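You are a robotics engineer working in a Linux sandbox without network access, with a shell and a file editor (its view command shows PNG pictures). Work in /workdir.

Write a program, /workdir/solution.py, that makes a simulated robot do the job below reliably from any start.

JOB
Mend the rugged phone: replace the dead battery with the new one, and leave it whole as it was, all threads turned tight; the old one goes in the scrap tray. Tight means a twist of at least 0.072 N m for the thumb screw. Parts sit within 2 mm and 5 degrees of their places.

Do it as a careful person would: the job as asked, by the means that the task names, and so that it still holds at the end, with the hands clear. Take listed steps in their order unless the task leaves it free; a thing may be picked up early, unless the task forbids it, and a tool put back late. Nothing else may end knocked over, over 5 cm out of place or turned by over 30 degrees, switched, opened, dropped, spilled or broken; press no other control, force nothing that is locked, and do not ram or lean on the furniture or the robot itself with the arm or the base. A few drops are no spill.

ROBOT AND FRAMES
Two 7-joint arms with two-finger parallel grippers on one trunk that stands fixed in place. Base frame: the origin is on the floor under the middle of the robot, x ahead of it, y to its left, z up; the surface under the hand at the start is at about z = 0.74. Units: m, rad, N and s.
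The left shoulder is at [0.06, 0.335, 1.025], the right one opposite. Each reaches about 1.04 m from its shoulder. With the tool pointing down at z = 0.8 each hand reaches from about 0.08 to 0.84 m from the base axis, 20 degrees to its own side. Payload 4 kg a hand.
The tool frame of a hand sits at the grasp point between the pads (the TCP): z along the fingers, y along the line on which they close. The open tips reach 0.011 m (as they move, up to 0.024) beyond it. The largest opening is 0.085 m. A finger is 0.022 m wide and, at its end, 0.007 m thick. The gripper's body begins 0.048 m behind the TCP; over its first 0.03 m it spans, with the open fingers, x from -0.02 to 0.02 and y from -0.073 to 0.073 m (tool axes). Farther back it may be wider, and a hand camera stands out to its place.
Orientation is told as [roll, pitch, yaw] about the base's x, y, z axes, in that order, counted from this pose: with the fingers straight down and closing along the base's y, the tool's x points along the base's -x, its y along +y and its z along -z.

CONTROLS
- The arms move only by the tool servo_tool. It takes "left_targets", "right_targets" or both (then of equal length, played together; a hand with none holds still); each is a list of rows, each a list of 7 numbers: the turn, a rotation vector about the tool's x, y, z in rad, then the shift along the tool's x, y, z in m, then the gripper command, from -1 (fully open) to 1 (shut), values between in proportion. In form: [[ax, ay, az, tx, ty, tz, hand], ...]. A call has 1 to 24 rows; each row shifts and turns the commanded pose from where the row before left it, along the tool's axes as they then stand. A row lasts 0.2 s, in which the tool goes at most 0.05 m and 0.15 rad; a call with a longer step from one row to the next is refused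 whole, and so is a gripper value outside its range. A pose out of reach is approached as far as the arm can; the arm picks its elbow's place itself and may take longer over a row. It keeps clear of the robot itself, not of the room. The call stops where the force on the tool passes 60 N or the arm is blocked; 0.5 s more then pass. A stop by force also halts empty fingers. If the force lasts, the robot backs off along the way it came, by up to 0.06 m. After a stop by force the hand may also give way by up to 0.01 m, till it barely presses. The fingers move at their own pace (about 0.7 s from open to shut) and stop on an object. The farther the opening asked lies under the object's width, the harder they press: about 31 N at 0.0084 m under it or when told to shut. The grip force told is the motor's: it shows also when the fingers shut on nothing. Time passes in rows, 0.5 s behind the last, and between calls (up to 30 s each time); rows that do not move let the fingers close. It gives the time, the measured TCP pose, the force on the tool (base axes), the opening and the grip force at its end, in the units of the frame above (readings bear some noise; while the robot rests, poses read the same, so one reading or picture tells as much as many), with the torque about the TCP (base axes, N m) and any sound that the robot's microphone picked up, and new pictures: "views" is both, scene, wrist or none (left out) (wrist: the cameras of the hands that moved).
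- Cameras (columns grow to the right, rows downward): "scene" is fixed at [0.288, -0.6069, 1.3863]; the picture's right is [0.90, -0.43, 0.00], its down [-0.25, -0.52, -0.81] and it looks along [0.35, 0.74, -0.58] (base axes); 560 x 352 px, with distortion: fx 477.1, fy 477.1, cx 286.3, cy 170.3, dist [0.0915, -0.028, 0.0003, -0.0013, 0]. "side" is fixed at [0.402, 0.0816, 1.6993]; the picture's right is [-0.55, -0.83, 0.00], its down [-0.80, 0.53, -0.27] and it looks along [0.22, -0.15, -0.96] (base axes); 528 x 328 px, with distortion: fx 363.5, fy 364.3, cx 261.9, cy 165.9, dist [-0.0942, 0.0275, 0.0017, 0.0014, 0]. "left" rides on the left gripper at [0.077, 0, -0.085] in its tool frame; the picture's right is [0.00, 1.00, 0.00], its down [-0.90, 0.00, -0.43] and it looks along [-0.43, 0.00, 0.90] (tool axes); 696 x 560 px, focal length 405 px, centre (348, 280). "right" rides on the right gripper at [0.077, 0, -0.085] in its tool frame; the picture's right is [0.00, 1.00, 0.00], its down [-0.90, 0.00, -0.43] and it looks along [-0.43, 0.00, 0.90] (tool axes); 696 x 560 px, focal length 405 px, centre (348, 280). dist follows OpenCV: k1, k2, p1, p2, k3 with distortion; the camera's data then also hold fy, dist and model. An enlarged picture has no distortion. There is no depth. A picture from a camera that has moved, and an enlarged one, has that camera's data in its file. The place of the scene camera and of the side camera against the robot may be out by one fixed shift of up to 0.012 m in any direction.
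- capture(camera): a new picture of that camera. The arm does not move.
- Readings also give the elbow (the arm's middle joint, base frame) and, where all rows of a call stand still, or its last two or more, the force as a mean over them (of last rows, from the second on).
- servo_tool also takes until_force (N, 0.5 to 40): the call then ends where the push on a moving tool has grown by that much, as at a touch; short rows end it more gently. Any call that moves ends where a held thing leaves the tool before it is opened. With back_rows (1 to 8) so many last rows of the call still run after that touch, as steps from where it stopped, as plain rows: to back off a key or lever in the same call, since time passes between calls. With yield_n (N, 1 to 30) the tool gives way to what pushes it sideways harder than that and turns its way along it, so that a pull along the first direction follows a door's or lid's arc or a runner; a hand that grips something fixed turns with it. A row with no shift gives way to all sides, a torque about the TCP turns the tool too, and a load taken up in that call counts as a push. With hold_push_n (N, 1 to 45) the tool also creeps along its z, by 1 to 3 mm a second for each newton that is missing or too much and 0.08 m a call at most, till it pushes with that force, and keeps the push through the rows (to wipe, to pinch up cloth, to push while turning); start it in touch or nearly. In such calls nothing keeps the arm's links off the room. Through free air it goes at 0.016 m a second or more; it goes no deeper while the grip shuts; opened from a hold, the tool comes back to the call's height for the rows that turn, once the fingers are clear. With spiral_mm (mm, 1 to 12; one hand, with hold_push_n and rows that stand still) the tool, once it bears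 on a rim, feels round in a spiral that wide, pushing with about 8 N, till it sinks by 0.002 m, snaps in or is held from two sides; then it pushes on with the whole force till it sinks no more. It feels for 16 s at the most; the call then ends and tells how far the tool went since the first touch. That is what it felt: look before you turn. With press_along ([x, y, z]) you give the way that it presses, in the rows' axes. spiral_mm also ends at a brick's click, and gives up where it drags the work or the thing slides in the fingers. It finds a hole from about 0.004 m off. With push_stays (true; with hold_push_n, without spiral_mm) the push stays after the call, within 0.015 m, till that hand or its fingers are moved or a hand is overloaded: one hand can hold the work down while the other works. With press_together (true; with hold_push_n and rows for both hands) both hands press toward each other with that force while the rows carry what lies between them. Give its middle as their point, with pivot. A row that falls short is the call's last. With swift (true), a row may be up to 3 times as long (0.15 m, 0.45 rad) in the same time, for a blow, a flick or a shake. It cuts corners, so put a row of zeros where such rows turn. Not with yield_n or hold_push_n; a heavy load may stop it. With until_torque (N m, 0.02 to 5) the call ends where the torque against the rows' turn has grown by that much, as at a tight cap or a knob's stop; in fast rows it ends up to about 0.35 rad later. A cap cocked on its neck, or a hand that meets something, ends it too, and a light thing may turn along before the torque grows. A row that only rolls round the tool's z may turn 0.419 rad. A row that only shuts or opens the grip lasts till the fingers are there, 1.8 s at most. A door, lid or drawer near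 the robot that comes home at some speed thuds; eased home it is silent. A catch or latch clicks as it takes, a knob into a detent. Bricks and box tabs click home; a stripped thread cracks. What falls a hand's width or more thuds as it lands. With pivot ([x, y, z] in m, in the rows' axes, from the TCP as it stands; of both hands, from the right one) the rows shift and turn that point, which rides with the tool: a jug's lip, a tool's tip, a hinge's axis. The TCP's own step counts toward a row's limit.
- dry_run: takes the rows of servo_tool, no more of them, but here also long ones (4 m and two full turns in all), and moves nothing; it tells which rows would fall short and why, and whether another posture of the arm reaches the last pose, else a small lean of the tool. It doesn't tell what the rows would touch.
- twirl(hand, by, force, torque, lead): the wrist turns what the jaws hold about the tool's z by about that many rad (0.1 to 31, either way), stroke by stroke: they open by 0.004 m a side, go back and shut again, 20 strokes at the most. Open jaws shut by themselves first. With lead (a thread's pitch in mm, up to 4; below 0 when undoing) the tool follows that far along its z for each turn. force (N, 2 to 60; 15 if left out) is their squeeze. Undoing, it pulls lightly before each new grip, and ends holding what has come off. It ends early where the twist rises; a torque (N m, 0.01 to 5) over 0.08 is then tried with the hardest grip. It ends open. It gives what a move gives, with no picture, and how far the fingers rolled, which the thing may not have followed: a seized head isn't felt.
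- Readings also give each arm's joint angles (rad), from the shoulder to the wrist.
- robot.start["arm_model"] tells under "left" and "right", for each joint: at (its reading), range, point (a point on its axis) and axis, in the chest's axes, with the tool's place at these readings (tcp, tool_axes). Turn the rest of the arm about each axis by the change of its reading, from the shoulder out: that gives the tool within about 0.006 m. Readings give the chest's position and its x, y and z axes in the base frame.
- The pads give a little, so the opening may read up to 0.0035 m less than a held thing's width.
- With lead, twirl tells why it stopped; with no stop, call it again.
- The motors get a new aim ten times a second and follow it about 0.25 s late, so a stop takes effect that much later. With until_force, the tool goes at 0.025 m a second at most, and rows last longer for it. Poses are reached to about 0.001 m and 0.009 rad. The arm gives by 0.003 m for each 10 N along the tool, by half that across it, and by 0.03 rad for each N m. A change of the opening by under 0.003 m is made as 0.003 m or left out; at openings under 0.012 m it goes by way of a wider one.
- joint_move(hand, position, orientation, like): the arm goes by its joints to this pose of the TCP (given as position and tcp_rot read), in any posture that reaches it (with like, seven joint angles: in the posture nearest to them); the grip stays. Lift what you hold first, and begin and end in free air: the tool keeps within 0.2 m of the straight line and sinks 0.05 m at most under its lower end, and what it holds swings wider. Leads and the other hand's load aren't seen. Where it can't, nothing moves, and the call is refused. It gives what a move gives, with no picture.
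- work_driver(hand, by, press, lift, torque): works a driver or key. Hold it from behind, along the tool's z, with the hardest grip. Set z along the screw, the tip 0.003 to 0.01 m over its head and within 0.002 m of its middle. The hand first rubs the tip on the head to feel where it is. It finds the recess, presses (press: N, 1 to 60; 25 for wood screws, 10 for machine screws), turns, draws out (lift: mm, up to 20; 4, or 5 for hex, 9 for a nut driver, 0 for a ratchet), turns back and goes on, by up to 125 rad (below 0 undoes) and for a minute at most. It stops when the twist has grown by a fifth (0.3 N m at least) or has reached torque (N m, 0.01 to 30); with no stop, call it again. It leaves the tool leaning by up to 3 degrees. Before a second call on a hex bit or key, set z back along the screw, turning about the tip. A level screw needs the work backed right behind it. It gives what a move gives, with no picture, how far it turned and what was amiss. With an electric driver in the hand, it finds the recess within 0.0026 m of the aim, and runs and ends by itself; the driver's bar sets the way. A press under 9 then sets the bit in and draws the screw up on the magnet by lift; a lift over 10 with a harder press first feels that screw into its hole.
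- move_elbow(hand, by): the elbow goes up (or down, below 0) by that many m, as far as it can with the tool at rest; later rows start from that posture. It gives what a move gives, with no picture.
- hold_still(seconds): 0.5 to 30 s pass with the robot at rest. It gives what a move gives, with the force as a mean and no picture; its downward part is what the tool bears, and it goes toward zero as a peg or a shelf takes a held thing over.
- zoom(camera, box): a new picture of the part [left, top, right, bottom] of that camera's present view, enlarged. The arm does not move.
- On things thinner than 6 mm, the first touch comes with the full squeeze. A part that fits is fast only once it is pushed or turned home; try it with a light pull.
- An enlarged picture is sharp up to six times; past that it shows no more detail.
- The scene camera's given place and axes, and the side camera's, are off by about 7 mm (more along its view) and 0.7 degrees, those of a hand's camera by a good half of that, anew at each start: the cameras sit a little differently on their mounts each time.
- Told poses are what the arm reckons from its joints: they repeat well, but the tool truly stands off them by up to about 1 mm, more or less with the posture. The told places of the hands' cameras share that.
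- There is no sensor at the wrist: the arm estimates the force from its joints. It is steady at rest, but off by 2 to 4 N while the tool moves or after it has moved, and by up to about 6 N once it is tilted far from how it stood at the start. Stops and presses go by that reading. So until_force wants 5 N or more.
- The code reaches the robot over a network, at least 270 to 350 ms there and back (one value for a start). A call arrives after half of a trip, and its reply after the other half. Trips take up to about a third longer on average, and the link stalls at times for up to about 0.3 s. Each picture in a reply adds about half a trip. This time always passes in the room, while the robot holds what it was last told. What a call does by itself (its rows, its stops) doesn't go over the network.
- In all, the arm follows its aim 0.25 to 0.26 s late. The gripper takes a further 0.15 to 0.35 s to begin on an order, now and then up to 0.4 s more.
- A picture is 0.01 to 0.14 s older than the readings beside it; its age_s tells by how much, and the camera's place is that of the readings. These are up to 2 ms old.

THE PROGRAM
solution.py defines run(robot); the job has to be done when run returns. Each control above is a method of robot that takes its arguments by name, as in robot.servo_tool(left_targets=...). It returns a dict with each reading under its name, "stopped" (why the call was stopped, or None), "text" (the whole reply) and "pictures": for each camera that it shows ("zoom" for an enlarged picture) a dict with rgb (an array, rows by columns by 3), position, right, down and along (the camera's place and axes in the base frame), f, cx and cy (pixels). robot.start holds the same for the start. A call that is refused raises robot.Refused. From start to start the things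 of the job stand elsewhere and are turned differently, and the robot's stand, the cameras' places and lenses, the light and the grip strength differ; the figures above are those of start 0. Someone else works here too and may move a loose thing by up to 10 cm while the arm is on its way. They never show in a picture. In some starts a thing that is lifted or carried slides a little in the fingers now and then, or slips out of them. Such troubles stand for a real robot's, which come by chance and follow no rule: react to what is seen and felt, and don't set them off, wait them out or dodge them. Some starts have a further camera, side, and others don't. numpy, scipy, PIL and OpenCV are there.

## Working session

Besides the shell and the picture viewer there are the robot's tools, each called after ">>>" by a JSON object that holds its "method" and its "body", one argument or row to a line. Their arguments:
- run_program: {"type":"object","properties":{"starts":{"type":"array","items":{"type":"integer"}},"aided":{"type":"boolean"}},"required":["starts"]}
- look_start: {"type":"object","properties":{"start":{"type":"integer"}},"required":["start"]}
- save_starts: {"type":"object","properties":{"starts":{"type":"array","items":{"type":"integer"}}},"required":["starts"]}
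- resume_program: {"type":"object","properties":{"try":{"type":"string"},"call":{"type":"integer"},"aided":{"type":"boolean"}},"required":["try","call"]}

Start 0 reads:
clock: 0.0
left_position: [0.5167, 0.168, 1.0393]
left_tcp_rot: [0.0, 0.0, 0.0]
left_wrist_force: [0.0, 0.0, 0.0]
left_ft_torque: [0.0, 0.0, 0.0]
left_width: 0.0852
left_gripper_force: 0.1
left_joint angles: [-0.061, 0.517, -0.681, 1.309, 0.319, 1.424, 2.541]
left_elbow: [0.2638, 0.3491, 1.3929]
right_position: [0.4269, -0.1708, 1.0807]
right_tcp_rot: [0.0, 0.0, 0.0]
right_wrist_force: [0.0, 0.0, 0.0]
right_ft_torque: [0.0, 0.0, 0.0]
right_width: 0.0852
right_gripper_force: 0.1
right_joint angles: [-0.173, 0.3, -0.789, 1.484, 0.213, 1.445, 2.52]
right_elbow: [0.177, -0.3579, 1.4282]
chest position: [-0.0001, 0.0001, 1.0248]
chest axes: [[1.0, 0.0, 0.0], [0.0, 1.0, 0.0], [0.0, 0.0, 1.0]]
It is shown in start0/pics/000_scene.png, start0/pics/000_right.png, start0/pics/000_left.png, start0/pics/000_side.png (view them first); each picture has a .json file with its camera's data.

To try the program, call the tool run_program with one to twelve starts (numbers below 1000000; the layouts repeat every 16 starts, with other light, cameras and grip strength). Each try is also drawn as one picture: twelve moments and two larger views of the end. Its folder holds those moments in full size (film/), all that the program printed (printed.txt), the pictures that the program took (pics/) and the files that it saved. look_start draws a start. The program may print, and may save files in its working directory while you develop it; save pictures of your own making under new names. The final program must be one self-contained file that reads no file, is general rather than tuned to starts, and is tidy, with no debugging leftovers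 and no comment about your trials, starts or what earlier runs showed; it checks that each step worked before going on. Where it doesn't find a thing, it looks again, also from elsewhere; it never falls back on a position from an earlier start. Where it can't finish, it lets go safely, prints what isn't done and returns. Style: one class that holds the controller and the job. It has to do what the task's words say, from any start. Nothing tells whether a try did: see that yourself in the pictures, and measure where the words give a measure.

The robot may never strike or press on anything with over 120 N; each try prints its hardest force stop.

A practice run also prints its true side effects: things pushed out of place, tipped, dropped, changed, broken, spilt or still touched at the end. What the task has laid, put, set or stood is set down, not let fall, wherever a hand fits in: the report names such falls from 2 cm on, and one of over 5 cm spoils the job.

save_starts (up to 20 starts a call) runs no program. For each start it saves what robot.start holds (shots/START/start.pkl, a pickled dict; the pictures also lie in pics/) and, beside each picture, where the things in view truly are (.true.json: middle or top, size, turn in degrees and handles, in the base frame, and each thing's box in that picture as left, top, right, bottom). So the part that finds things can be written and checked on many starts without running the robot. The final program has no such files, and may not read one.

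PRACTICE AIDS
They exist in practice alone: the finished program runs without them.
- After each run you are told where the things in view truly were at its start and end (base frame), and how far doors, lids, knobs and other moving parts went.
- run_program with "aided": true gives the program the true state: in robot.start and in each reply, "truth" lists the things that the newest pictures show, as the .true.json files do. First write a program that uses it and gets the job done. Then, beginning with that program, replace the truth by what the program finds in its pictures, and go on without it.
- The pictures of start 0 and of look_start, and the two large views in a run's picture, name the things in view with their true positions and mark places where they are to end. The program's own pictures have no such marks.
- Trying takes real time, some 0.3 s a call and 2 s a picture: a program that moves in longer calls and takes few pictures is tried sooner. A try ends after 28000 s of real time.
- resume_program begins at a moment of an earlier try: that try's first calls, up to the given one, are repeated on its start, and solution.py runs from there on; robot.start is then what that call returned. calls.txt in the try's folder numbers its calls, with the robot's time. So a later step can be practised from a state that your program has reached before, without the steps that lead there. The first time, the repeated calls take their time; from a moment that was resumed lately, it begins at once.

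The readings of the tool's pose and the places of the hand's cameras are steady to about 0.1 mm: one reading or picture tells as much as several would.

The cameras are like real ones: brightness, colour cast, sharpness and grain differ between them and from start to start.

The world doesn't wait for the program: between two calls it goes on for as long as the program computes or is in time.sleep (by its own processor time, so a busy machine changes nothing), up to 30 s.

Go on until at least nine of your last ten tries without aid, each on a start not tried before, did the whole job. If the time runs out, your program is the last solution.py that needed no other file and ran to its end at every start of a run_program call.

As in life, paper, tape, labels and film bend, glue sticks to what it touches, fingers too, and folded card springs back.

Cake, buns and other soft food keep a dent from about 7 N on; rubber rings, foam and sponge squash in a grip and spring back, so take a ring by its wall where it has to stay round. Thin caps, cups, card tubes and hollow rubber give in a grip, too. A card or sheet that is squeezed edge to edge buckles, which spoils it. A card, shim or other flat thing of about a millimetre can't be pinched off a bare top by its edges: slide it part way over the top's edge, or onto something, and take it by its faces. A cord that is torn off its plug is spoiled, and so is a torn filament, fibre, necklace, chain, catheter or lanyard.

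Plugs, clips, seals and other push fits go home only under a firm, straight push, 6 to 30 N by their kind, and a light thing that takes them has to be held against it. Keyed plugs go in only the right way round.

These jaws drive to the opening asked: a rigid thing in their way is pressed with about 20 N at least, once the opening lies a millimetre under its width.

```bash
cd /workdir; ls -laR . | head -50; cat start0/pics/*.json; python3 -c "import sys,numpy,scipy,cv2;print(sys.version,numpy.__version__,scipy.__version__,cv2.__version__)"; nproc; free -g
```

```text
.:
total 16
drwxr-xr-x  4 agent agent 4096 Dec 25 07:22 .
drwxr-xr-x 22 root  root  4096 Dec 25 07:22 ..
drwxr-xr-x  2 agent agent 4096 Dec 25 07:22 pics
drwxr-xr-x  3 agent agent 4096 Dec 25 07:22 start0

./pics:
total 8
drwxr-xr-x 2 agent agent 4096 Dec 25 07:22 .
drwxr-xr-x 4 agent agent 4096 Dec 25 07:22 ..

./start0:
total 12
drwxr-xr-x 3 agent agent 4096 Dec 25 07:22 .
drwxr-xr-x 4 agent agent 4096 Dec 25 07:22 ..
drwxr-xr-x 2 agent agent 4096 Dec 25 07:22 pics

./start0/pics:
total 1516
drwxr-xr-x 2 agent agent   4096 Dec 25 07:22 .
drwxr-xr-x 3 agent agent   4096 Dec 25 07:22 ..
-rw-r--r-- 1 agent agent    194 Jan  1  1970 000_left.json
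-rw-r--r-- 1 agent agent 414442 Jan  1  1970 000_left.png
-rw-r--r-- 1 agent agent    196 Jan  1  1970 000_right.json
-rw-r--r-- 1 agent agent 569693 Jan  1  1970 000_right.png
-rw-r--r-- 1 agent agent    276 Jan  1  1970 000_scene.json
-rw-r--r-- 1 agent agent 278758 Jan  1  1970 000_scene.png
-rw-r--r-- 1 agent agent    276 Jan  1  1970 000_side.json
-rw-r--r-- 1 agent agent 252277 Jan  1  1970 000_side.png
{"position": [0.4396, 0.1673, 1.1236], "right": [-0.001, 1.0, 0.0013], "down": [0.9026, 0.0003, 0.4304], "along": [0.4304, 0.0016, -0.9026], "f": 405.3, "cx": 348.0, "cy": 280.0, "age_s": 0.025}{"position": [0.3514, -0.1706, 1.1652], "right": [-0.0009, 1.0, 0.0014], "down": [0.9025, 0.0003, 0.4308], "along": [0.4308, 0.0017, -0.9025], "f": 405.3, "cx": 348.0, "cy": 280.0, "age_s": 0.035}{"position": [0.288, -0.6069, 1.3863], "right": [0.9043, -0.4269, 0.0], "down": [-0.2476, -0.5244, -0.8147], "along": [0.3478, 0.7367, -0.5799], "f": 477.1, "cx": 286.3, "cy": 170.3, "fy": 477.1, "dist": [0.0915, -0.028, 0.0003, -0.0013, 0], "model": "radial", "age_s": 0.063}{"position": [0.402, 0.0816, 1.6993], "right": [-0.5545, -0.8322, 0.0], "down": [-0.8017, 0.5342, -0.2683], "along": [0.2232, -0.1487, -0.9633], "f": 363.5, "cx": 261.9, "cy": 165.9, "fy": 364.3, "dist": [-0.0942, 0.0275, 0.0017, 0.0014, 0], "model": "radial", "age_s": 0.045}3.13.15 (main, Aug  5 2026, 12:25:43) [GCC 15.3.0] 2.3.5 1.16.1 4.12.0
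2
               total        used        free      shared  buff/cache   available
Mem:               3           0           3           0           0           3
Swap:              0           0           0
```

View /workdir/start0/pics/000_scene.png

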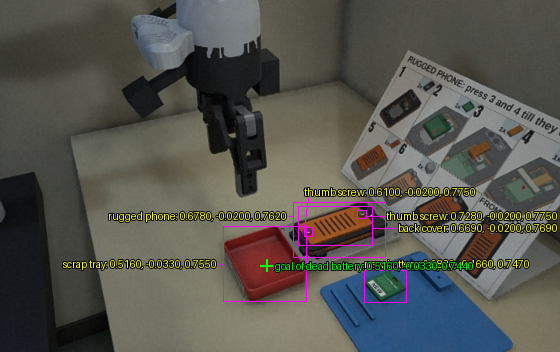

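View /workdir/start0/pics/000_right.png

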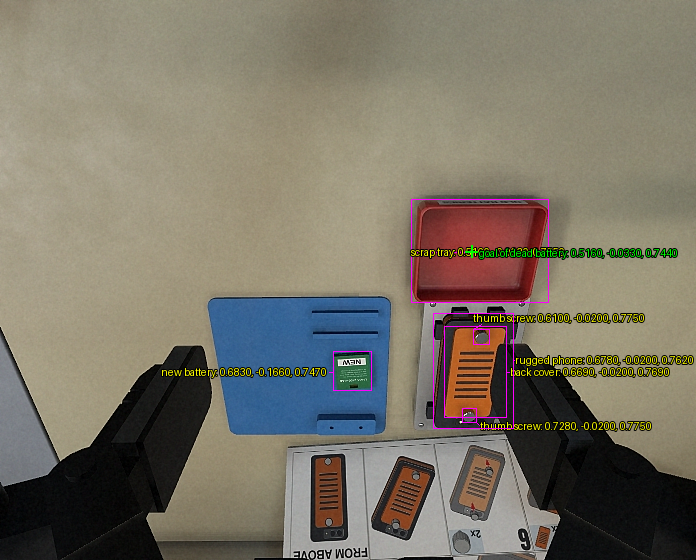

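View /workdir/start0/pics/000_left.png

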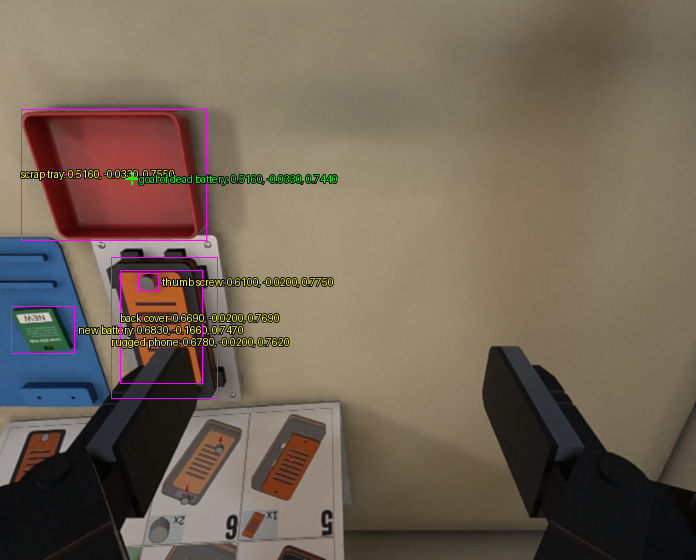

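View /workdir/start0/pics/000_side.png

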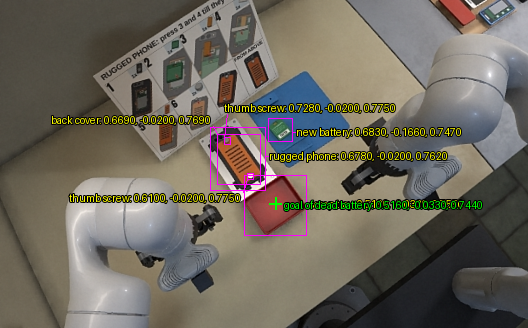

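>>> {"method": "save_starts", "body": {
  "starts": [0,1,2,3,4,5,6,7,8,9,10,11,12,13,14,15]
}}

```text
shots/0: start.pkl, pics/000_scene.true.json, pics/000_right.true.json, pics/000_left.true.json, pics/000_side.true.json
shots/1: start.pkl, pics/000_scene.true.json, pics/000_right.true.json, pics/000_left.true.json, pics/000_side.true.json
shots/2: start.pkl, pics/000_scene.true.json, pics/000_right.true.json, pics/000_left.true.json, pics/000_side.true.json
shots/3: start.pkl, pics/000_scene.true.json, pics/000_right.true.json, pics/000_left.true.json, pics/000_side.true.json
shots/4: start.pkl, pics/000_scene.true.json, pics/000_right.true.json, pics/000_left.true.json, pics/000_side.true.json
shots/5: start.pkl, pics/000_scene.true.json, pics/000_right.true.json, pics/000_left.true.json, pics/000_side.true.json
shots/6: start.pkl, pics/000_scene.true.json, pics/000_right.true.json, pics/000_left.true.json, pics/000_side.true.json
shots/7: start.pkl, pics/000_scene.true.json, pics/000_right.true.json, pics/000_left.true.json, pics/000_side.true.json
shots/8: start.pkl, pics/000_scene.true.json, pics/000_right.true.json, pics/000_left.true.json, pics/000_side.true.json
shots/9: start.pkl, pics/000_scene.true.json, pics/000_right.true.json, pics/000_left.true.json, pics/000_side.true.json
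shots/10: start.pkl, pics/000_scene.true.json, pics/000_right.true.json, pics/000_left.true.json, pics/000_side.true.json
shots/11: start.pkl, pics/000_scene.true.json, pics/000_right.true.json, pics/000_left.true.json, pics/000_side.true.json
shots/12: start.pkl, pics/000_scene.true.json, pics/000_right.true.json, pics/000_left.true.json, pics/000_side.true.json
shots/13: start.pkl, pics/000_scene.true.json, pics/000_right.true.json, pics/000_left.true.json, pics/000_side.true.json
shots/14: start.pkl, pics/000_scene.true.json, pics/000_right.true.json, pics/000_left.true.json, pics/000_side.true.json
shots/15: start.pkl, pics/000_scene.true.json, pics/000_right.true.json, pics/000_left.true.json, pics/000_side.true.json
```

```bash
cd /workdir; cat > solution.py <<'E'
import numpy as np, cv2, pickle
def run(robot):
    s=robot.start
    print({k:v for k,v in s.items() if k not in('pictures',)})
    for cam,box in [('scene',[340,40,560,260]),('scene',[380,60,480,160]),('scene',[440,90,560,210]),('scene',[340,110,460,230]),('side',[85,0,290,165]),('right',[400,290,550,440]),('right',[290,290,420,440])]:
        r=robot.zoom(camera=cam,box=box)
        print(r['text'], r['pictures']['zoom']['rgb'].shape)
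E
```

```text
(no output)
```

>>> {"method": "run_program", "body": {
  "starts": [0],
  "aided": true
}}

```text
start 0: the program ran to its end; ended at 4 s after 7 calls; force stops 0; side effects: none; picture: runs/002_start0/film.png
truly, at the start (base frame, m): new battery middle [0.683, -0.166, 0.747], turned -86.0 degrees; back cover middle [0.669, -0.02, 0.769], turned -90.0 degrees; thumb screw middle [0.61, -0.02, 0.775], turned -90.0 degrees; thumb screw middle [0.728, -0.02, 0.775], turned -90.0 degrees; fix scrap top [0.516, -0.033, 0.744], turned -90.0 degrees; scrap tray middle [0.516, -0.033, 0.755], turned -90.0 degrees; rugged phone middle [0.678, -0.02, 0.762], turned -90.0 degrees
truly, at the end (base frame, m): new battery middle [0.683, -0.166, 0.747], turned -86.0 degrees; back cover middle [0.669, -0.02, 0.769], turned -90.0 degrees; thumb screw middle [0.61, -0.02, 0.775], turned -90.0 degrees; thumb screw middle [0.728, -0.02, 0.775], turned -90.0 degrees; fix scrap top [0.516, -0.033, 0.744], turned -90.0 degrees; scrap tray middle [0.516, -0.033, 0.755], turned -90.0 degrees; rugged phone middle [0.678, -0.02, 0.762], turned -90.0 degrees
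centre': [0.728, -0.02, 0.775], 'size': [0.016, 0.016, 0.018], 'yaw': -90.0, 'tilt': 0, 'foot_top_z': [0.766, 0.784]}, {'name': 'fix scrap', 'top': [0.516, -0.033, 0.744], 'size': [0.124, 0.104], 'yaw': -90.0}, {'name': 'scrap tray', 'centre': [0.516, -0.033, 0.755], 'size': [0.13, 0.11, 0.03], 'yaw': -90.0, 'tilt': 0, 'foot_top_z': [0.74, 0.77]}, {'name': 'rugged phone', 'centre': [0.678, -0.02, 0.762], 'size': [0.078, 0.166, 0.02], 'yaw': -90.0, 'tilt': 0, 'foot_top_z': [0.752, 0.771]}], 'arm_model': {'left': {'at': [-0.06091, 0.51679, -0.68068, 1.30882, 0.31957, 1.42506, 2.54085], 'range': [[-3.05433, 3.05433], [-2.19911, 2.19911], [-3.05433, 3.05433], [0.03491, 2.53073], [-3.05433, 3.05433], [-2.04204, 2.04204], [-3.05433, 3.05433]], 'point': [[0.06, 0.33, -0.1284], [0.0597, 0.3354, 0.0], [0.163, 0.348, 0.1829], [0.2636, 0.3492, 0.3678], [0.4305, 0.2275, 0.3394], [0.5169, 0.1681, 0.324], [0.5167, 0.168, 0.1566]], 'axis': [[0.0, 0.0, -1.0], [-0.0608, 0.9982, 0.0], [0.4931, 0.03, 0.8694], [0.4989, 0.809, -0.3109], [0.8161, -0.5593, -0.1456], [0.5653, 0.8249, 0.0], [-0.0003, 0.0002, -1.0]], 'slides': [False, False, False, False, False, False, False], 'tcp': [0.5167, 0.168, 0.0145], 'tool_axes': [[-1.0, 0.0, 0.0003], [0.0, 1.0, 0.0002], [-0.0003, 0.0002, -1.0]]}, 'right': {'at': [-0.17191, 0.30002, -0.78871, 1.4844, 0.21258, 1.44513, 2.5206], 'range': [[-3.05433, 3.05433], [-2.19911, 2.19911], [-3.05433, 3.05433], [0.03491, 2.53073], [-3.05433, 3.05433], [-2.04204, 2.04204], [-3.05433, 3.05433]], 'point': [[0.06, -0.33, -0.1284], [0.0591, -0.3353, 0.0], [0.1193, -0.3522, 0.201], [0.177, -0.3577, 0.4033], [0.3417, -0.2322, 0.3786], [0.4271, -0.1709, 0.3653], [0.427, -0.1707, 0.1979]], 'axis': [[0.0, 0.0, 1.0], [0.1711, 0.9852, 0.0], [-0.2912, 0.0506, -0.9553], [-0.5471, 0.8104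, 0.2097], [-0.807, -0.5772, 0.1251], [-0.5817, 0.8134, 0.0003], [-0.0001, -0.0004, 1.0]], 'slides': [False, False, False, False, False, False, False], 'tcp': [0.427, -0.1707, 0.0558], 'tool_axes': [[-1.0, 0.0002, -0.0001], [0.0002, 1.0, 0.0004], [0.0001, 0.0004, -1.0]]}}}
1.60 times; it has an f, cx and cy of its own (350, 560, 3)
3.52 times; it has an f, cx and cy of its own (350, 560, 3)
2.95 times; it has an f, cx and cy of its own (350, 560, 3)
2.92 times; it has an f, cx and cy of its own (350, 560, 3)
1.91 times; it has an f, cx and cy of its own (328, 528, 3)
3.73 times; it has an f, cx and cy of its own (560, 696, 3)
3.73 times; it has an f, cx and cy of its own (560, 696, 3)
```

```bash
cd /workdir; ls -R runs/002_start0; cat runs/002_start0/printed.txt | head -c 5000; echo; for i in $(seq 0 15); do python3 - <<E
import json,glob,pickle
d={}
for f in glob.glob('shots/$i/pics/*.true.json'):
    j=json.load(open(f))
    if $i==0 and 'right' in f: print(j)
s=pickle.load(open('shots/$i/start.pkl','rb'))
print($i,list(s['pictures']),s['left_position'],s['right_position'],s['left_tcp_rot'],s['right_tcp_rot'])
E
done
```

```text
runs/002_start0:
calls.txt
film
film.png
pics
printed.txt
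solution.py

runs/002_start0/film:
00_0s.png
01_0s.png
02_0s.png
03_0s.png
04_0s.png
05_0s.png
06_4s.png
07_4s.png
08_4s.png
09_4s.png
10_4s.png
11_4s.png

runs/002_start0/pics:
000_left.json
000_left.png
000_right.json
000_right.png
000_scene.json
000_scene.png
000_side.json
000_side.png
001_zoom.json
001_zoom.png
002_zoom.json
002_zoom.png
003_zoom.json
003_zoom.png
004_zoom.json
004_zoom.png
005_zoom.json
005_zoom.png
006_zoom.json
006_zoom.png
007_zoom.json
007_zoom.png
{'stopped': None, 'text': 'clock: 0.0\nleft_position: [0.5167, 0.168, 1.0393]\nleft_tcp_rot: [0.0, 0.0, 0.0]\nleft_wrist_force: [0.0, 0.0, 0.0]\nleft_ft_torque: [0.0, 0.0, 0.0]\nleft_width: 0.0852\nleft_gripper_force: 0.1\nleft_joint angles: [-0.061, 0.517, -0.681, 1.309, 0.319, 1.424, 2.541]\nleft_elbow: [0.2638, 0.3491, 1.3929]\nright_position: [0.4269, -0.1708, 1.0807]\nright_tcp_rot: [0.0, 0.0, 0.0]\nright_wrist_force: [0.0, 0.0, 0.0]\nright_ft_torque: [0.0, 0.0, 0.0]\nright_width: 0.0852\nright_gripper_force: 0.1\nright_joint angles: [-0.173, 0.3, -0.789, 1.484, 0.213, 1.445, 2.52]\nright_elbow: [0.177, -0.3579, 1.4282]\nchest position: [-0.0001, 0.0001, 1.0248]\nchest axes: [[1.0, 0.0, 0.0], [0.0, 1.0, 0.0], [0.0, 0.0, 1.0]]', 'clock': 0.0, 'left_position': [0.5167, 0.168, 1.0393], 'left_tcp_rot': [0.0, 0.0, 0.0], 'left_wrist_force': [0.0, 0.0, 0.0], 'left_ft_torque': [0.0, 0.0, 0.0], 'left_width': 0.0852, 'left_gripper_force': 0.1, 'left_joint angles': [-0.061, 0.517, -0.681, 1.309, 0.319, 1.424, 2.541], 'left_elbow': [0.2638, 0.3491, 1.3929], 'right_position': [0.4269, -0.1708, 1.0807], 'right_tcp_rot': [0.0, 0.0, 0.0], 'right_wrist_force': [0.0, 0.0, 0.0], 'right_ft_torque': [0.0, 0.0, 0.0], 'right_width': 0.0852, 'right_gripper_force': 0.1, 'right_joint angles': [-0.173, 0.3, -0.789, 1.484,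 0.213, 1.445, 2.52], 'right_elbow': [0.177, -0.3579, 1.4282], 'chest position': [-0.0001, 0.0001, 1.0248], 'chest axes': [[1.0, 0.0, 0.0], [0.0, 1.0, 0.0], [0.0, 0.0, 1.0]], 'truth': [{'name': 'new battery', 'centre': [0.683, -0.166, 0.747], 'size': [0.045, 0.054, 0.007], 'yaw': -86.0, 'tilt': 0, 'foot_top_z': [0.744, 0.751]}, {'name': 'back cover', 'centre': [0.669, -0.02, 0.769], 'size': [0.058, 0.134, 0.011], 'yaw': -90.0, 'tilt': 0, 'foot_top_z': [0.764, 0.775]}, {'name': 'thumb screw', 'centre': [0.61, -0.02, 0.775], 'size': [0.016, 0.016, 0.018], 'yaw': -90.0, 'tilt': 0, 'foot_top_z': [0.766, 0.784]}, {'name': 'thumb screw', 'centre': [0.728, -0.02, 0.775], 'size': [0.016, 0.016, 0.018], 'yaw': -90.0, 'tilt': 0, 'foot_top_z': [0.766, 0.784]}, {'name': 'fix scrap', 'top': [0.516, -0.033, 0.744], 'size': [0.124, 0.104], 'yaw': -90.0}, {'name': 'scrap tray', 'centre': [0.516, -0.033, 0.755], 'size': [0.13, 0.11, 0.03], 'yaw': -90.0, 'tilt': 0, 'foot_top_z': [0.74, 0.77]}, {'name': 'rugged phone', 'centre': [0.678, -0.02, 0.762], 'size': [0.078, 0.166, 0.02], 'yaw': -90.0, 'tilt': 0, 'foot_top_z': [0.752, 0.771]}], 'arm_model': {'left': {'at': [-0.06091, 0.51679, -0.68068, 1.30882, 0.31957, 1.42506, 2.54085], 'range': [[-3.05433, 3.05433], [-2.19911, 2.19911], [-3.05433, 3.05433], [0.03491, 2.53073], [-3.05433, 3.05433], [-2.04204, 2.04204], [-3.05433, 3.05433]], 'point': [[0.06, 0.33, -0.1284], [0.0597, 0.3354, 0.0], [0.163, 0.348, 0.1829], [0.2636, 0.3492, 0.3678], [0.4305, 0.2275, 0.3394], [0.5169, 0.1681, 0.324], [0.5167, 0.168, 0.1566]], 'axis': [[0.0, 0.0, -1.0], [-0.0608, 0.9982, 0.0], [0.4931, 0.03, 0.8694], [0.4989, 0.809, -0.3109], [0.8161, -0.5593, -0.1456], [0.5653, 0.8249, 0.0], [-0.0003, 0.0002, -1.0]], 'slides': [False, False, False, False, False, False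, False], 'tcp': [0.5167, 0.168, 0.0145], 'tool_axes': [[-1.0, 0.0, 0.0003], [0.0, 1.0, 0.0002], [-0.0003, 0.0002, -1.0]]}, 'right': {'at': [-0.17191, 0.30002, -0.78871, 1.4844, 0.21258, 1.44513, 2.5206], 'range': [[-3.05433, 3.05433], [-2.19911, 2.19911], [-3.05433, 3.05433], [0.03491, 2.53073], [-3.05433, 3.05433], [-2.04204, 2.04204], [-3.05433, 3.05433]], 'point': [[0.06, -0.33, -0.1284], [0.0591, -0.3353, 0.0], [0.1193, -0.3522, 0.201], [0.177, -0.3577, 0.4033], [0.3417, -0.2322, 0.3786], [0.4271, -0.1709, 0.3653], [0.427, -0.1707, 0.1979]], 'axis': [[0.0, 0.0, 1.0], [0.1711, 0.9852, 0.0], [-0.2912, 0.0506, -0.9553], [-0.5471, 0.8104, 0.2097], [-0.807, -0.5772, 0.1251], [-0.5817, 0.8134, 0.0003], [-0.0001, -0.0004, 1.0]], 'slides': [False, False, False, False, False, False, False], 'tcp': [0.427, -0.1707, 0.0558], 'tool_axes': [[-1.0, 0.0002, -0.0001], [0.0002, 1.0, 0.0004], [0.0001, 0.0004, -1.0]]}}}
1.60 times; it has an f, cx and cy of its own (350, 560, 3)
3.52 times; it has an f, cx and cy of its own (350, 560, 3)
2.95 times; it has an f, cx and cy of its own (350, 560, 3)
2.92 times; it has an f, cx and cy of its own (350, 560, 3)
1.91 times; it has an f, cx and cy of its own (328, 528, 3)
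3.73 times; it has an f, cx and cy of its own (560, 696, 3)
3.73 times; it has an f, cx and cy of its own (560, 696, 3)

{'time_s': 0.0, 'things': [{'name': 'new battery', 'centre': [0.683, -0.166, 0.747], 'size': [0.045, 0.054, 0.007], 'yaw': -86.0, 'tilt': 0, 'foot_top_z': [0.744, 0.751], 'box': [333, 351, 371, 390]}, {'name': 'back cover', 'centre': [0.669, -0.02, 0.769], 'size': [0.058, 0.134, 0.011], 'yaw': -90.0, 'tilt': 0, 'foot_top_z': [0.764, 0.775], 'box': [444, 326, 506, 417]}, {'name': 'thumb screw', 'centre': [0.61, -0.02, 0.775], 'size': [0.016, 0.016, 0.018], 'yaw': -90.0, 'tilt': 0, 'foot_top_z': [0.766, 0.784], 'box': [473, 329, 489, 344]}, {'name': 'thumb screw', 'centre': [0.728, -0.02, 0.775], 'size': [0.016, 0.016, 0.018], 'yaw': -90.0, 'tilt': 0, 'foot_top_z': [0.766, 0.784], 'box': [462, 408, 476, 422]}, {'name': 'fix scrap', 'top': [0.516, -0.033, 0.744], 'size': [0.124, 0.104], 'yaw': -90.0}, {'name': 'scrap tray', 'centre': [0.516, -0.033, 0.755], 'size': [0.13, 0.11, 0.03], 'yaw': -90.0, 'tilt': 0, 'foot_top_z': [0.74, 0.77], 'box': [411, 199, 548, 302]}, {'name': 'rugged phone', 'centre': [0.678, -0.02, 0.762], 'size': [0.078, 0.166, 0.02], 'yaw': -90.0, 'tilt': 0, 'foot_top_z': [0.752, 0.771], 'box': [433, 313, 513, 428]}]}
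0 ['scene', 'right', 'left', 'side'] [0.5167, 0.168, 1.0393] [0.4269, -0.1708, 1.0807] [0.0, 0.0, 0.0] [0.0, 0.0, 0.0]
1 ['scene', 'right', 'left', 'side'] [0.5025, 0.2064, 1.0333] [0.504, -0.2036, 1.0389] [-0.002, 0.0, 0.002] [0.0, 0.0, 0.0]
2 ['scene', 'right', 'left', 'side'] [0.4847, 0.2452, 1.0311] [0.5141, -0.177, 1.0413] [0.0, -0.002, -0.004] [0.0, 0.0, 0.0]
3 ['scene', 'right', 'left', 'side'] [0.5207, 0.1552, 0.9923] [0.4319, -0.33, 1.0831] [0.0, 0.0, 0.004] [0.0, -0.002, 0.0]
4 ['scene', 'right', 'left', 'side'] [0.4287, 0.1664, 1.0896] [0.4686, -0.274, 1.033] [0.0, -0.002, 0.0] [0.002, 0.0, 0.0]
5 ['scene', 'right', 'left', 'side'] [0.4938, 0.2261, 1.0533] [0.4795, -0.2555, 1.0665] [0.0, 0.002, 0.0] [0.0, 0.0, 0.0]
6 ['scene', 'right', 'left', 'side'] [0.4274, 0.1701, 1.0988] [0.5116, -0.1839, 1.0164] [0.0, 0.0, 0.0] [0.0, 0.0, 0.0]
7 ['scene', 'right', 'left', 'side'] [0.4263, 0.173, 1.0736] [0.4299, -0.1637, 1.0827] [0.0, 0.0, -0.002] [0.002, -0.002, 0.0]
8 ['scene', 'right', 'left', 'side'] [0.433, 0.1568, 1.0968] [0.4758, -0.2623, 1.029] [0.0, 0.0, 0.004] [0.0, 0.0, 0.0]
9 ['scene', 'right', 'left', 'side'] [0.501, 0.2104, 1.055] [0.4447, -0.1163, 1.096] [0.0, 0.0, 0.0] [0.0, -0.002, 0.0]
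10 ['scene', 'right', 'left', 'side'] [0.4932, 0.2284, 1.0573] [0.4216, -0.1829, 1.0812] [0.0, 0.0, 0.0] [0.0, -0.002, 0.0]
11 ['scene', 'right', 'left', 'side'] [0.5154, 0.172, 0.9919] [0.4686, -0.2768, 1.0505] [0.0, 0.0, 0.004] [0.0, -0.002, 0.0]
12 ['scene', 'right', 'left', 'side'] [0.4086, 0.2093, 1.0977] [0.4344, -0.1499, 1.0561] [-0.002, 0.0, 0.002] [0.0, 0.0, 0.002]
13 ['scene', 'right', 'left', 'side'] [0.4343, 0.1515, 1.0919] [0.5101, -0.1877, 1.0035] [0.0, -0.002, 0.002] [0.002, -0.002, 0.0]
14 ['scene', 'right', 'left', 'side'] [0.4246, 0.1758, 1.0851] [0.5033, -0.205, 1.0485] [0.0, 0.002, 0.0] [0.001, -0.002, 0.0]
15 ['scene', 'right', 'left', 'side'] [0.4708, 0.2728, 1.061] [0.5048, -0.2015, 1.0158] [-0.002, -0.002, 0.004] [0.0, -0.002, 0.002]
```

View /workdir/runs/002_start0/pics/001_zoom.png

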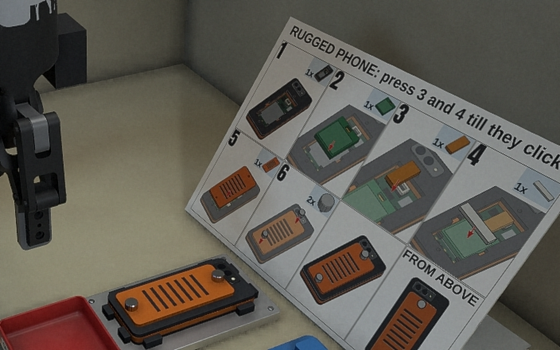

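View /workdir/runs/002_start0/pics/005_zoom.png

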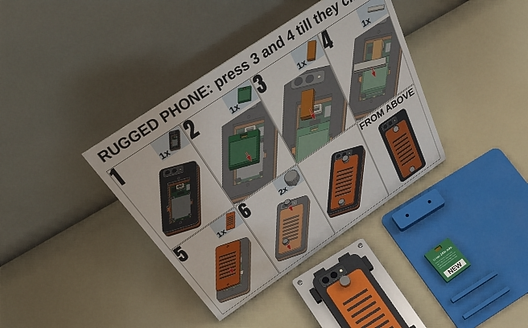

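View /workdir/runs/002_start0/pics/006_zoom.png

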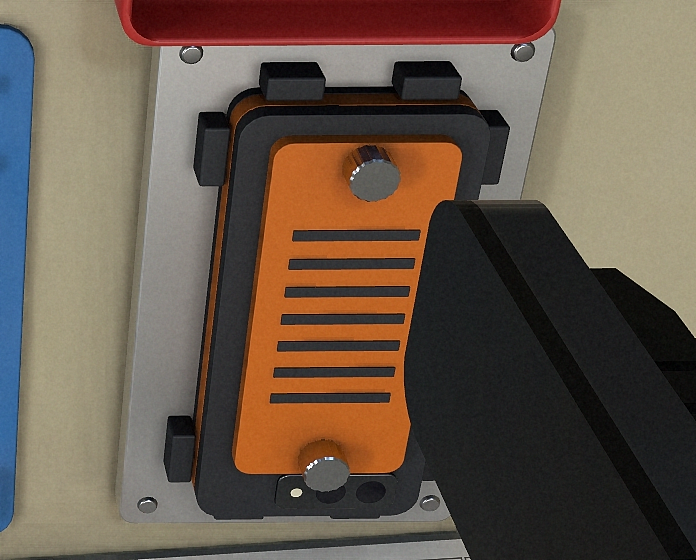

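```bash
cd /workdir; cat > show_truth.py <<'E'
import json,glob
for i in range(16):
    d={}
    for f in glob.glob(f'shots/{i}/pics/*.true.json'):
        for t in json.load(open(f))['things']:
            c=t.get('centre',t.get('top'))
            d[(t['name'],tuple(c))]=(t['yaw'],t['size'])
    print(i)
    for k in sorted(d): 
        if k[0]!='fix scrap': print('   ',k,d[k])
E
python3 show_truth.py
python3 - <<'E'
import cv2,numpy as np
ims=[cv2.resize(cv2.imread(f'/workdir/shots/{i}/pics/000_side.png'),(480,300)) for i in range(16)]
cv2.imwrite('/workdir/m_side.png',np.vstack([np.hstack(ims[i*4:i*4+4]) for i in range(4)]))
ims=[cv2.resize(cv2.imread(f'/workdir/shots/{i}/pics/000_scene.png'),(480,300)) for i in range(16)]
cv2.imwrite('/workdir/m_scene.png',np.vstack([np.hstack(ims[i*4:i*4+4]) for i in range(4)]))
E
```

```text
0
    ('back cover', (0.669, -0.02, 0.769)) (-90.0, [0.058, 0.134, 0.011])
    ('new battery', (0.683, -0.166, 0.747)) (-86.0, [0.045, 0.054, 0.007])
    ('rugged phone', (0.678, -0.02, 0.762)) (-90.0, [0.078, 0.166, 0.02])
    ('scrap tray', (0.516, -0.033, 0.755)) (-90.0, [0.13, 0.11, 0.03])
    ('thumb screw', (0.61, -0.02, 0.775)) (-90.0, [0.016, 0.016, 0.018])
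    ('thumb screw', (0.728, -0.02, 0.775)) (-90.0, [0.016, 0.016, 0.018])
1
    ('back cover', (0.619, -0.02, 0.769)) (-90.0, [0.058, 0.134, 0.011])
    ('leaflet', (0.846, -0.051, 0.873)) (-84.0, [0.42, 0.193, 0.265])
    ('new battery', (0.627, -0.194, 0.747)) (-125.0, [0.045, 0.054, 0.007])
    ('rugged phone', (0.628, -0.02, 0.762)) (-90.0, [0.078, 0.166, 0.02])
    ('scrap tray', (0.618, 0.17, 0.755)) (-90.0, [0.13, 0.11, 0.03])
    ('thumb screw', (0.56, -0.02, 0.775)) (-90.0, [0.016, 0.016, 0.018])
    ('thumb screw', (0.678, -0.02, 0.775)) (-90.0, [0.016, 0.016, 0.018])
2
    ('back cover', (0.669, 0.03, 0.769)) (-90.0, [0.058, 0.134, 0.011])
    ('new battery', (0.735, -0.181, 0.747)) (-58.0, [0.045, 0.054, 0.007])
    ('rugged phone', (0.678, 0.03, 0.762)) (-90.0, [0.078, 0.166, 0.02])
    ('scrap tray', (0.668, 0.22, 0.755)) (-90.0, [0.13, 0.11, 0.03])
    ('thumb screw', (0.61, 0.03, 0.775)) (-90.0, [0.016, 0.016, 0.018])
    ('thumb screw', (0.728, 0.03, 0.775)) (-90.0, [0.016, 0.016, 0.018])
3
    ('back cover', (0.619, -0.12, 0.769)) (-90.0, [0.058, 0.134, 0.011])
    ('leaflet', (0.87, 0.005, 0.873)) (-90.0, [0.42, 0.193, 0.265])
    ('new battery', (0.663, -0.331, 0.747)) (-57.0, [0.045, 0.054, 0.007])
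    ('rugged phone', (0.628, -0.12, 0.762)) (-90.0, [0.078, 0.166, 0.02])
    ('scrap tray', (0.618, 0.07, 0.755)) (-90.0, [0.13, 0.11, 0.03])
    ('thumb screw', (0.56, -0.12, 0.775)) (-90.0, [0.016, 0.016, 0.018])
    ('thumb screw', (0.678, -0.12, 0.775)) (-90.0, [0.016, 0.016, 0.018])
4
    ('back cover', (0.719, -0.07, 0.769)) (-90.0, [0.058, 0.134, 0.011])
    ('new battery', (0.747, -0.286, 0.747)) (-65.0, [0.045, 0.054, 0.007])
    ('rugged phone', (0.728, -0.07, 0.762)) (-90.0, [0.078, 0.166, 0.02])
    ('scrap tray', (0.718, 0.12, 0.755)) (-90.0, [0.13, 0.11, 0.03])
    ('thumb screw', (0.66, -0.07, 0.775)) (-90.0, [0.016, 0.016, 0.018])
    ('thumb screw', (0.778, -0.07, 0.775)) (-90.0, [0.016, 0.016, 0.018])
5
    ('back cover', (0.619, -0.02, 0.769)) (-90.0, [0.058, 0.134, 0.011])
    ('new battery', (0.652, -0.176, 0.747)) (-78.0, [0.045, 0.054, 0.007])
    ('rugged phone', (0.628, -0.02, 0.762)) (-90.0, [0.078, 0.166, 0.02])
    ('scrap tray', (0.618, 0.17, 0.755)) (-90.0, [0.13, 0.11, 0.03])
    ('thumb screw', (0.56, -0.02, 0.775)) (-90.0, [0.016, 0.016, 0.018])
    ('thumb screw', (0.678, -0.02, 0.775)) (-90.0, [0.016, 0.016, 0.018])
6
    ('back cover', (0.619, -0.02, 0.769)) (-90.0, [0.058, 0.134, 0.011])
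    ('leaflet', (0.862, -0.032, 0.873)) (-94.0, [0.42, 0.193, 0.265])
    ('new battery', (0.654, -0.189, 0.747)) (-86.0, [0.045, 0.054, 0.007])
    ('rugged phone', (0.628, -0.02, 0.762)) (-90.0, [0.078, 0.166, 0.02])
    ('scrap tray', (0.618, 0.17, 0.755)) (-90.0, [0.13, 0.11, 0.03])
    ('thumb screw', (0.56, -0.02, 0.775)) (-90.0, [0.016, 0.016, 0.018])
    ('thumb screw', (0.678, -0.02, 0.775)) (-90.0, [0.016, 0.016, 0.018])
7
    ('back cover', (0.619, -0.02, 0.769)) (-90.0, [0.058, 0.134, 0.011])
    ('new battery', (0.595, -0.185, 0.753)) (-121.0, [0.045, 0.054, 0.007])
    ('rugged phone', (0.628, -0.02, 0.762)) (-90.0, [0.078, 0.166, 0.02])
    ('scrap tray', (0.618, 0.17, 0.755)) (-90.0, [0.13, 0.11, 0.03])
    ('thumb screw', (0.56, -0.02, 0.775)) (-90.0, [0.016, 0.016, 0.018])
    ('thumb screw', (0.678, -0.02, 0.775)) (-90.0, [0.016, 0.016, 0.018])
8
    ('back cover', (0.619, -0.07, 0.769)) (-90.0, [0.058, 0.134, 0.011])
    ('new battery', (0.589, -0.229, 0.753)) (-102.0, [0.045, 0.054, 0.007])
    ('rugged phone', (0.628, -0.07, 0.762)) (-90.0, [0.078, 0.166, 0.02])
    ('scrap tray', (0.618, 0.12, 0.755)) (-90.0, [0.13, 0.11, 0.03])
    ('thumb screw', (0.56, -0.07, 0.775)) (-90.0, [0.016, 0.016, 0.018])
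    ('thumb screw', (0.678, -0.07, 0.775)) (-90.0, [0.016, 0.016, 0.018])
9
    ('back cover', (0.619, 0.03, 0.769)) (-90.0, [0.058, 0.134, 0.011])
    ('new battery', (0.627, -0.174, 0.747)) (-84.0, [0.045, 0.054, 0.007])
    ('rugged phone', (0.628, 0.03, 0.762)) (-90.0, [0.078, 0.166, 0.02])
    ('scrap tray', (0.618, 0.22, 0.755)) (-90.0, [0.13, 0.11, 0.03])
    ('thumb screw', (0.56, 0.03, 0.775)) (-90.0, [0.016, 0.016, 0.018])
    ('thumb screw', (0.678, 0.03, 0.775)) (-90.0, [0.016, 0.016, 0.018])
10
    ('back cover', (0.619, -0.02, 0.769)) (-90.0, [0.058, 0.134, 0.011])
    ('new battery', (0.635, -0.201, 0.747)) (-87.0, [0.045, 0.054, 0.007])
    ('rugged phone', (0.628, -0.02, 0.762)) (-90.0, [0.078, 0.166, 0.02])
    ('scrap tray', (0.618, 0.17, 0.755)) (-90.0, [0.13, 0.11, 0.03])
    ('thumb screw', (0.56, -0.02, 0.775)) (-90.0, [0.016, 0.016, 0.018])
    ('thumb screw', (0.678, -0.02, 0.775)) (-90.0, [0.016, 0.016, 0.018])
11
    ('back cover', (0.719, -0.07, 0.769)) (-90.0, [0.058, 0.134, 0.011])
    ('new battery', (0.767, -0.273, 0.747)) (-122.0, [0.045, 0.054, 0.007])
    ('rugged phone', (0.728, -0.07, 0.762)) (-90.0, [0.078, 0.166, 0.02])
    ('scrap tray', (0.718, 0.12, 0.755)) (-90.0, [0.13, 0.11, 0.03])
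    ('thumb screw', (0.66, -0.07, 0.775)) (-90.0, [0.016, 0.016, 0.018])
    ('thumb screw', (0.778, -0.07, 0.775)) (-90.0, [0.016, 0.016, 0.018])
12
    ('back cover', (0.619, -0.02, 0.769)) (-90.0, [0.058, 0.134, 0.011])
    ('new battery', (0.638, -0.173, 0.747)) (-113.0, [0.045, 0.054, 0.007])
    ('rugged phone', (0.628, -0.02, 0.762)) (-90.0, [0.078, 0.166, 0.02])
    ('scrap tray', (0.618, 0.17, 0.755)) (-90.0, [0.13, 0.11, 0.03])
    ('thumb screw', (0.56, -0.02, 0.775)) (-90.0, [0.016, 0.016, 0.018])
    ('thumb screw', (0.678, -0.02, 0.775)) (-90.0, [0.016, 0.016, 0.018])
13
    ('back cover', (0.669, -0.02, 0.769)) (-90.0, [0.058, 0.134, 0.011])
    ('leaflet', (0.901, -0.064, 0.873)) (-82.0, [0.42, 0.193, 0.265])
    ('new battery', (0.677, -0.19, 0.747)) (-76.0, [0.045, 0.054, 0.007])
    ('rugged phone', (0.678, -0.02, 0.762)) (-90.0, [0.078, 0.166, 0.02])
    ('scrap tray', (0.668, 0.17, 0.755)) (-90.0, [0.13, 0.11, 0.03])
    ('thumb screw', (0.61, -0.02, 0.775)) (-90.0, [0.016, 0.016, 0.018])
    ('thumb screw', (0.728, -0.02, 0.775)) (-90.0, [0.016, 0.016, 0.018])
14
    ('back cover', (0.619, -0.02, 0.769)) (-90.0, [0.058, 0.134, 0.011])
    ('new battery', (0.674, -0.215, 0.747)) (-109.0, [0.045, 0.054, 0.007])
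    ('rugged phone', (0.628, -0.02, 0.762)) (-90.0, [0.078, 0.166, 0.02])
    ('scrap tray', (0.618, 0.17, 0.755)) (-90.0, [0.13, 0.11, 0.03])
    ('thumb screw', (0.56, -0.02, 0.775)) (-90.0, [0.016, 0.016, 0.018])
    ('thumb screw', (0.678, -0.02, 0.775)) (-90.0, [0.016, 0.016, 0.018])
15
    ('back cover', (0.669, 0.03, 0.769)) (-90.0, [0.058, 0.134, 0.011])
    ('new battery', (0.664, -0.176, 0.747)) (-92.0, [0.045, 0.054, 0.007])
    ('rugged phone', (0.678, 0.03, 0.762)) (-90.0, [0.078, 0.166, 0.02])
    ('scrap tray', (0.668, 0.22, 0.755)) (-90.0, [0.13, 0.11, 0.03])
    ('thumb screw', (0.61, 0.03, 0.775)) (-90.0, [0.016, 0.016, 0.018])
    ('thumb screw', (0.728, 0.03, 0.775)) (-90.0, [0.016, 0.016, 0.018])
```

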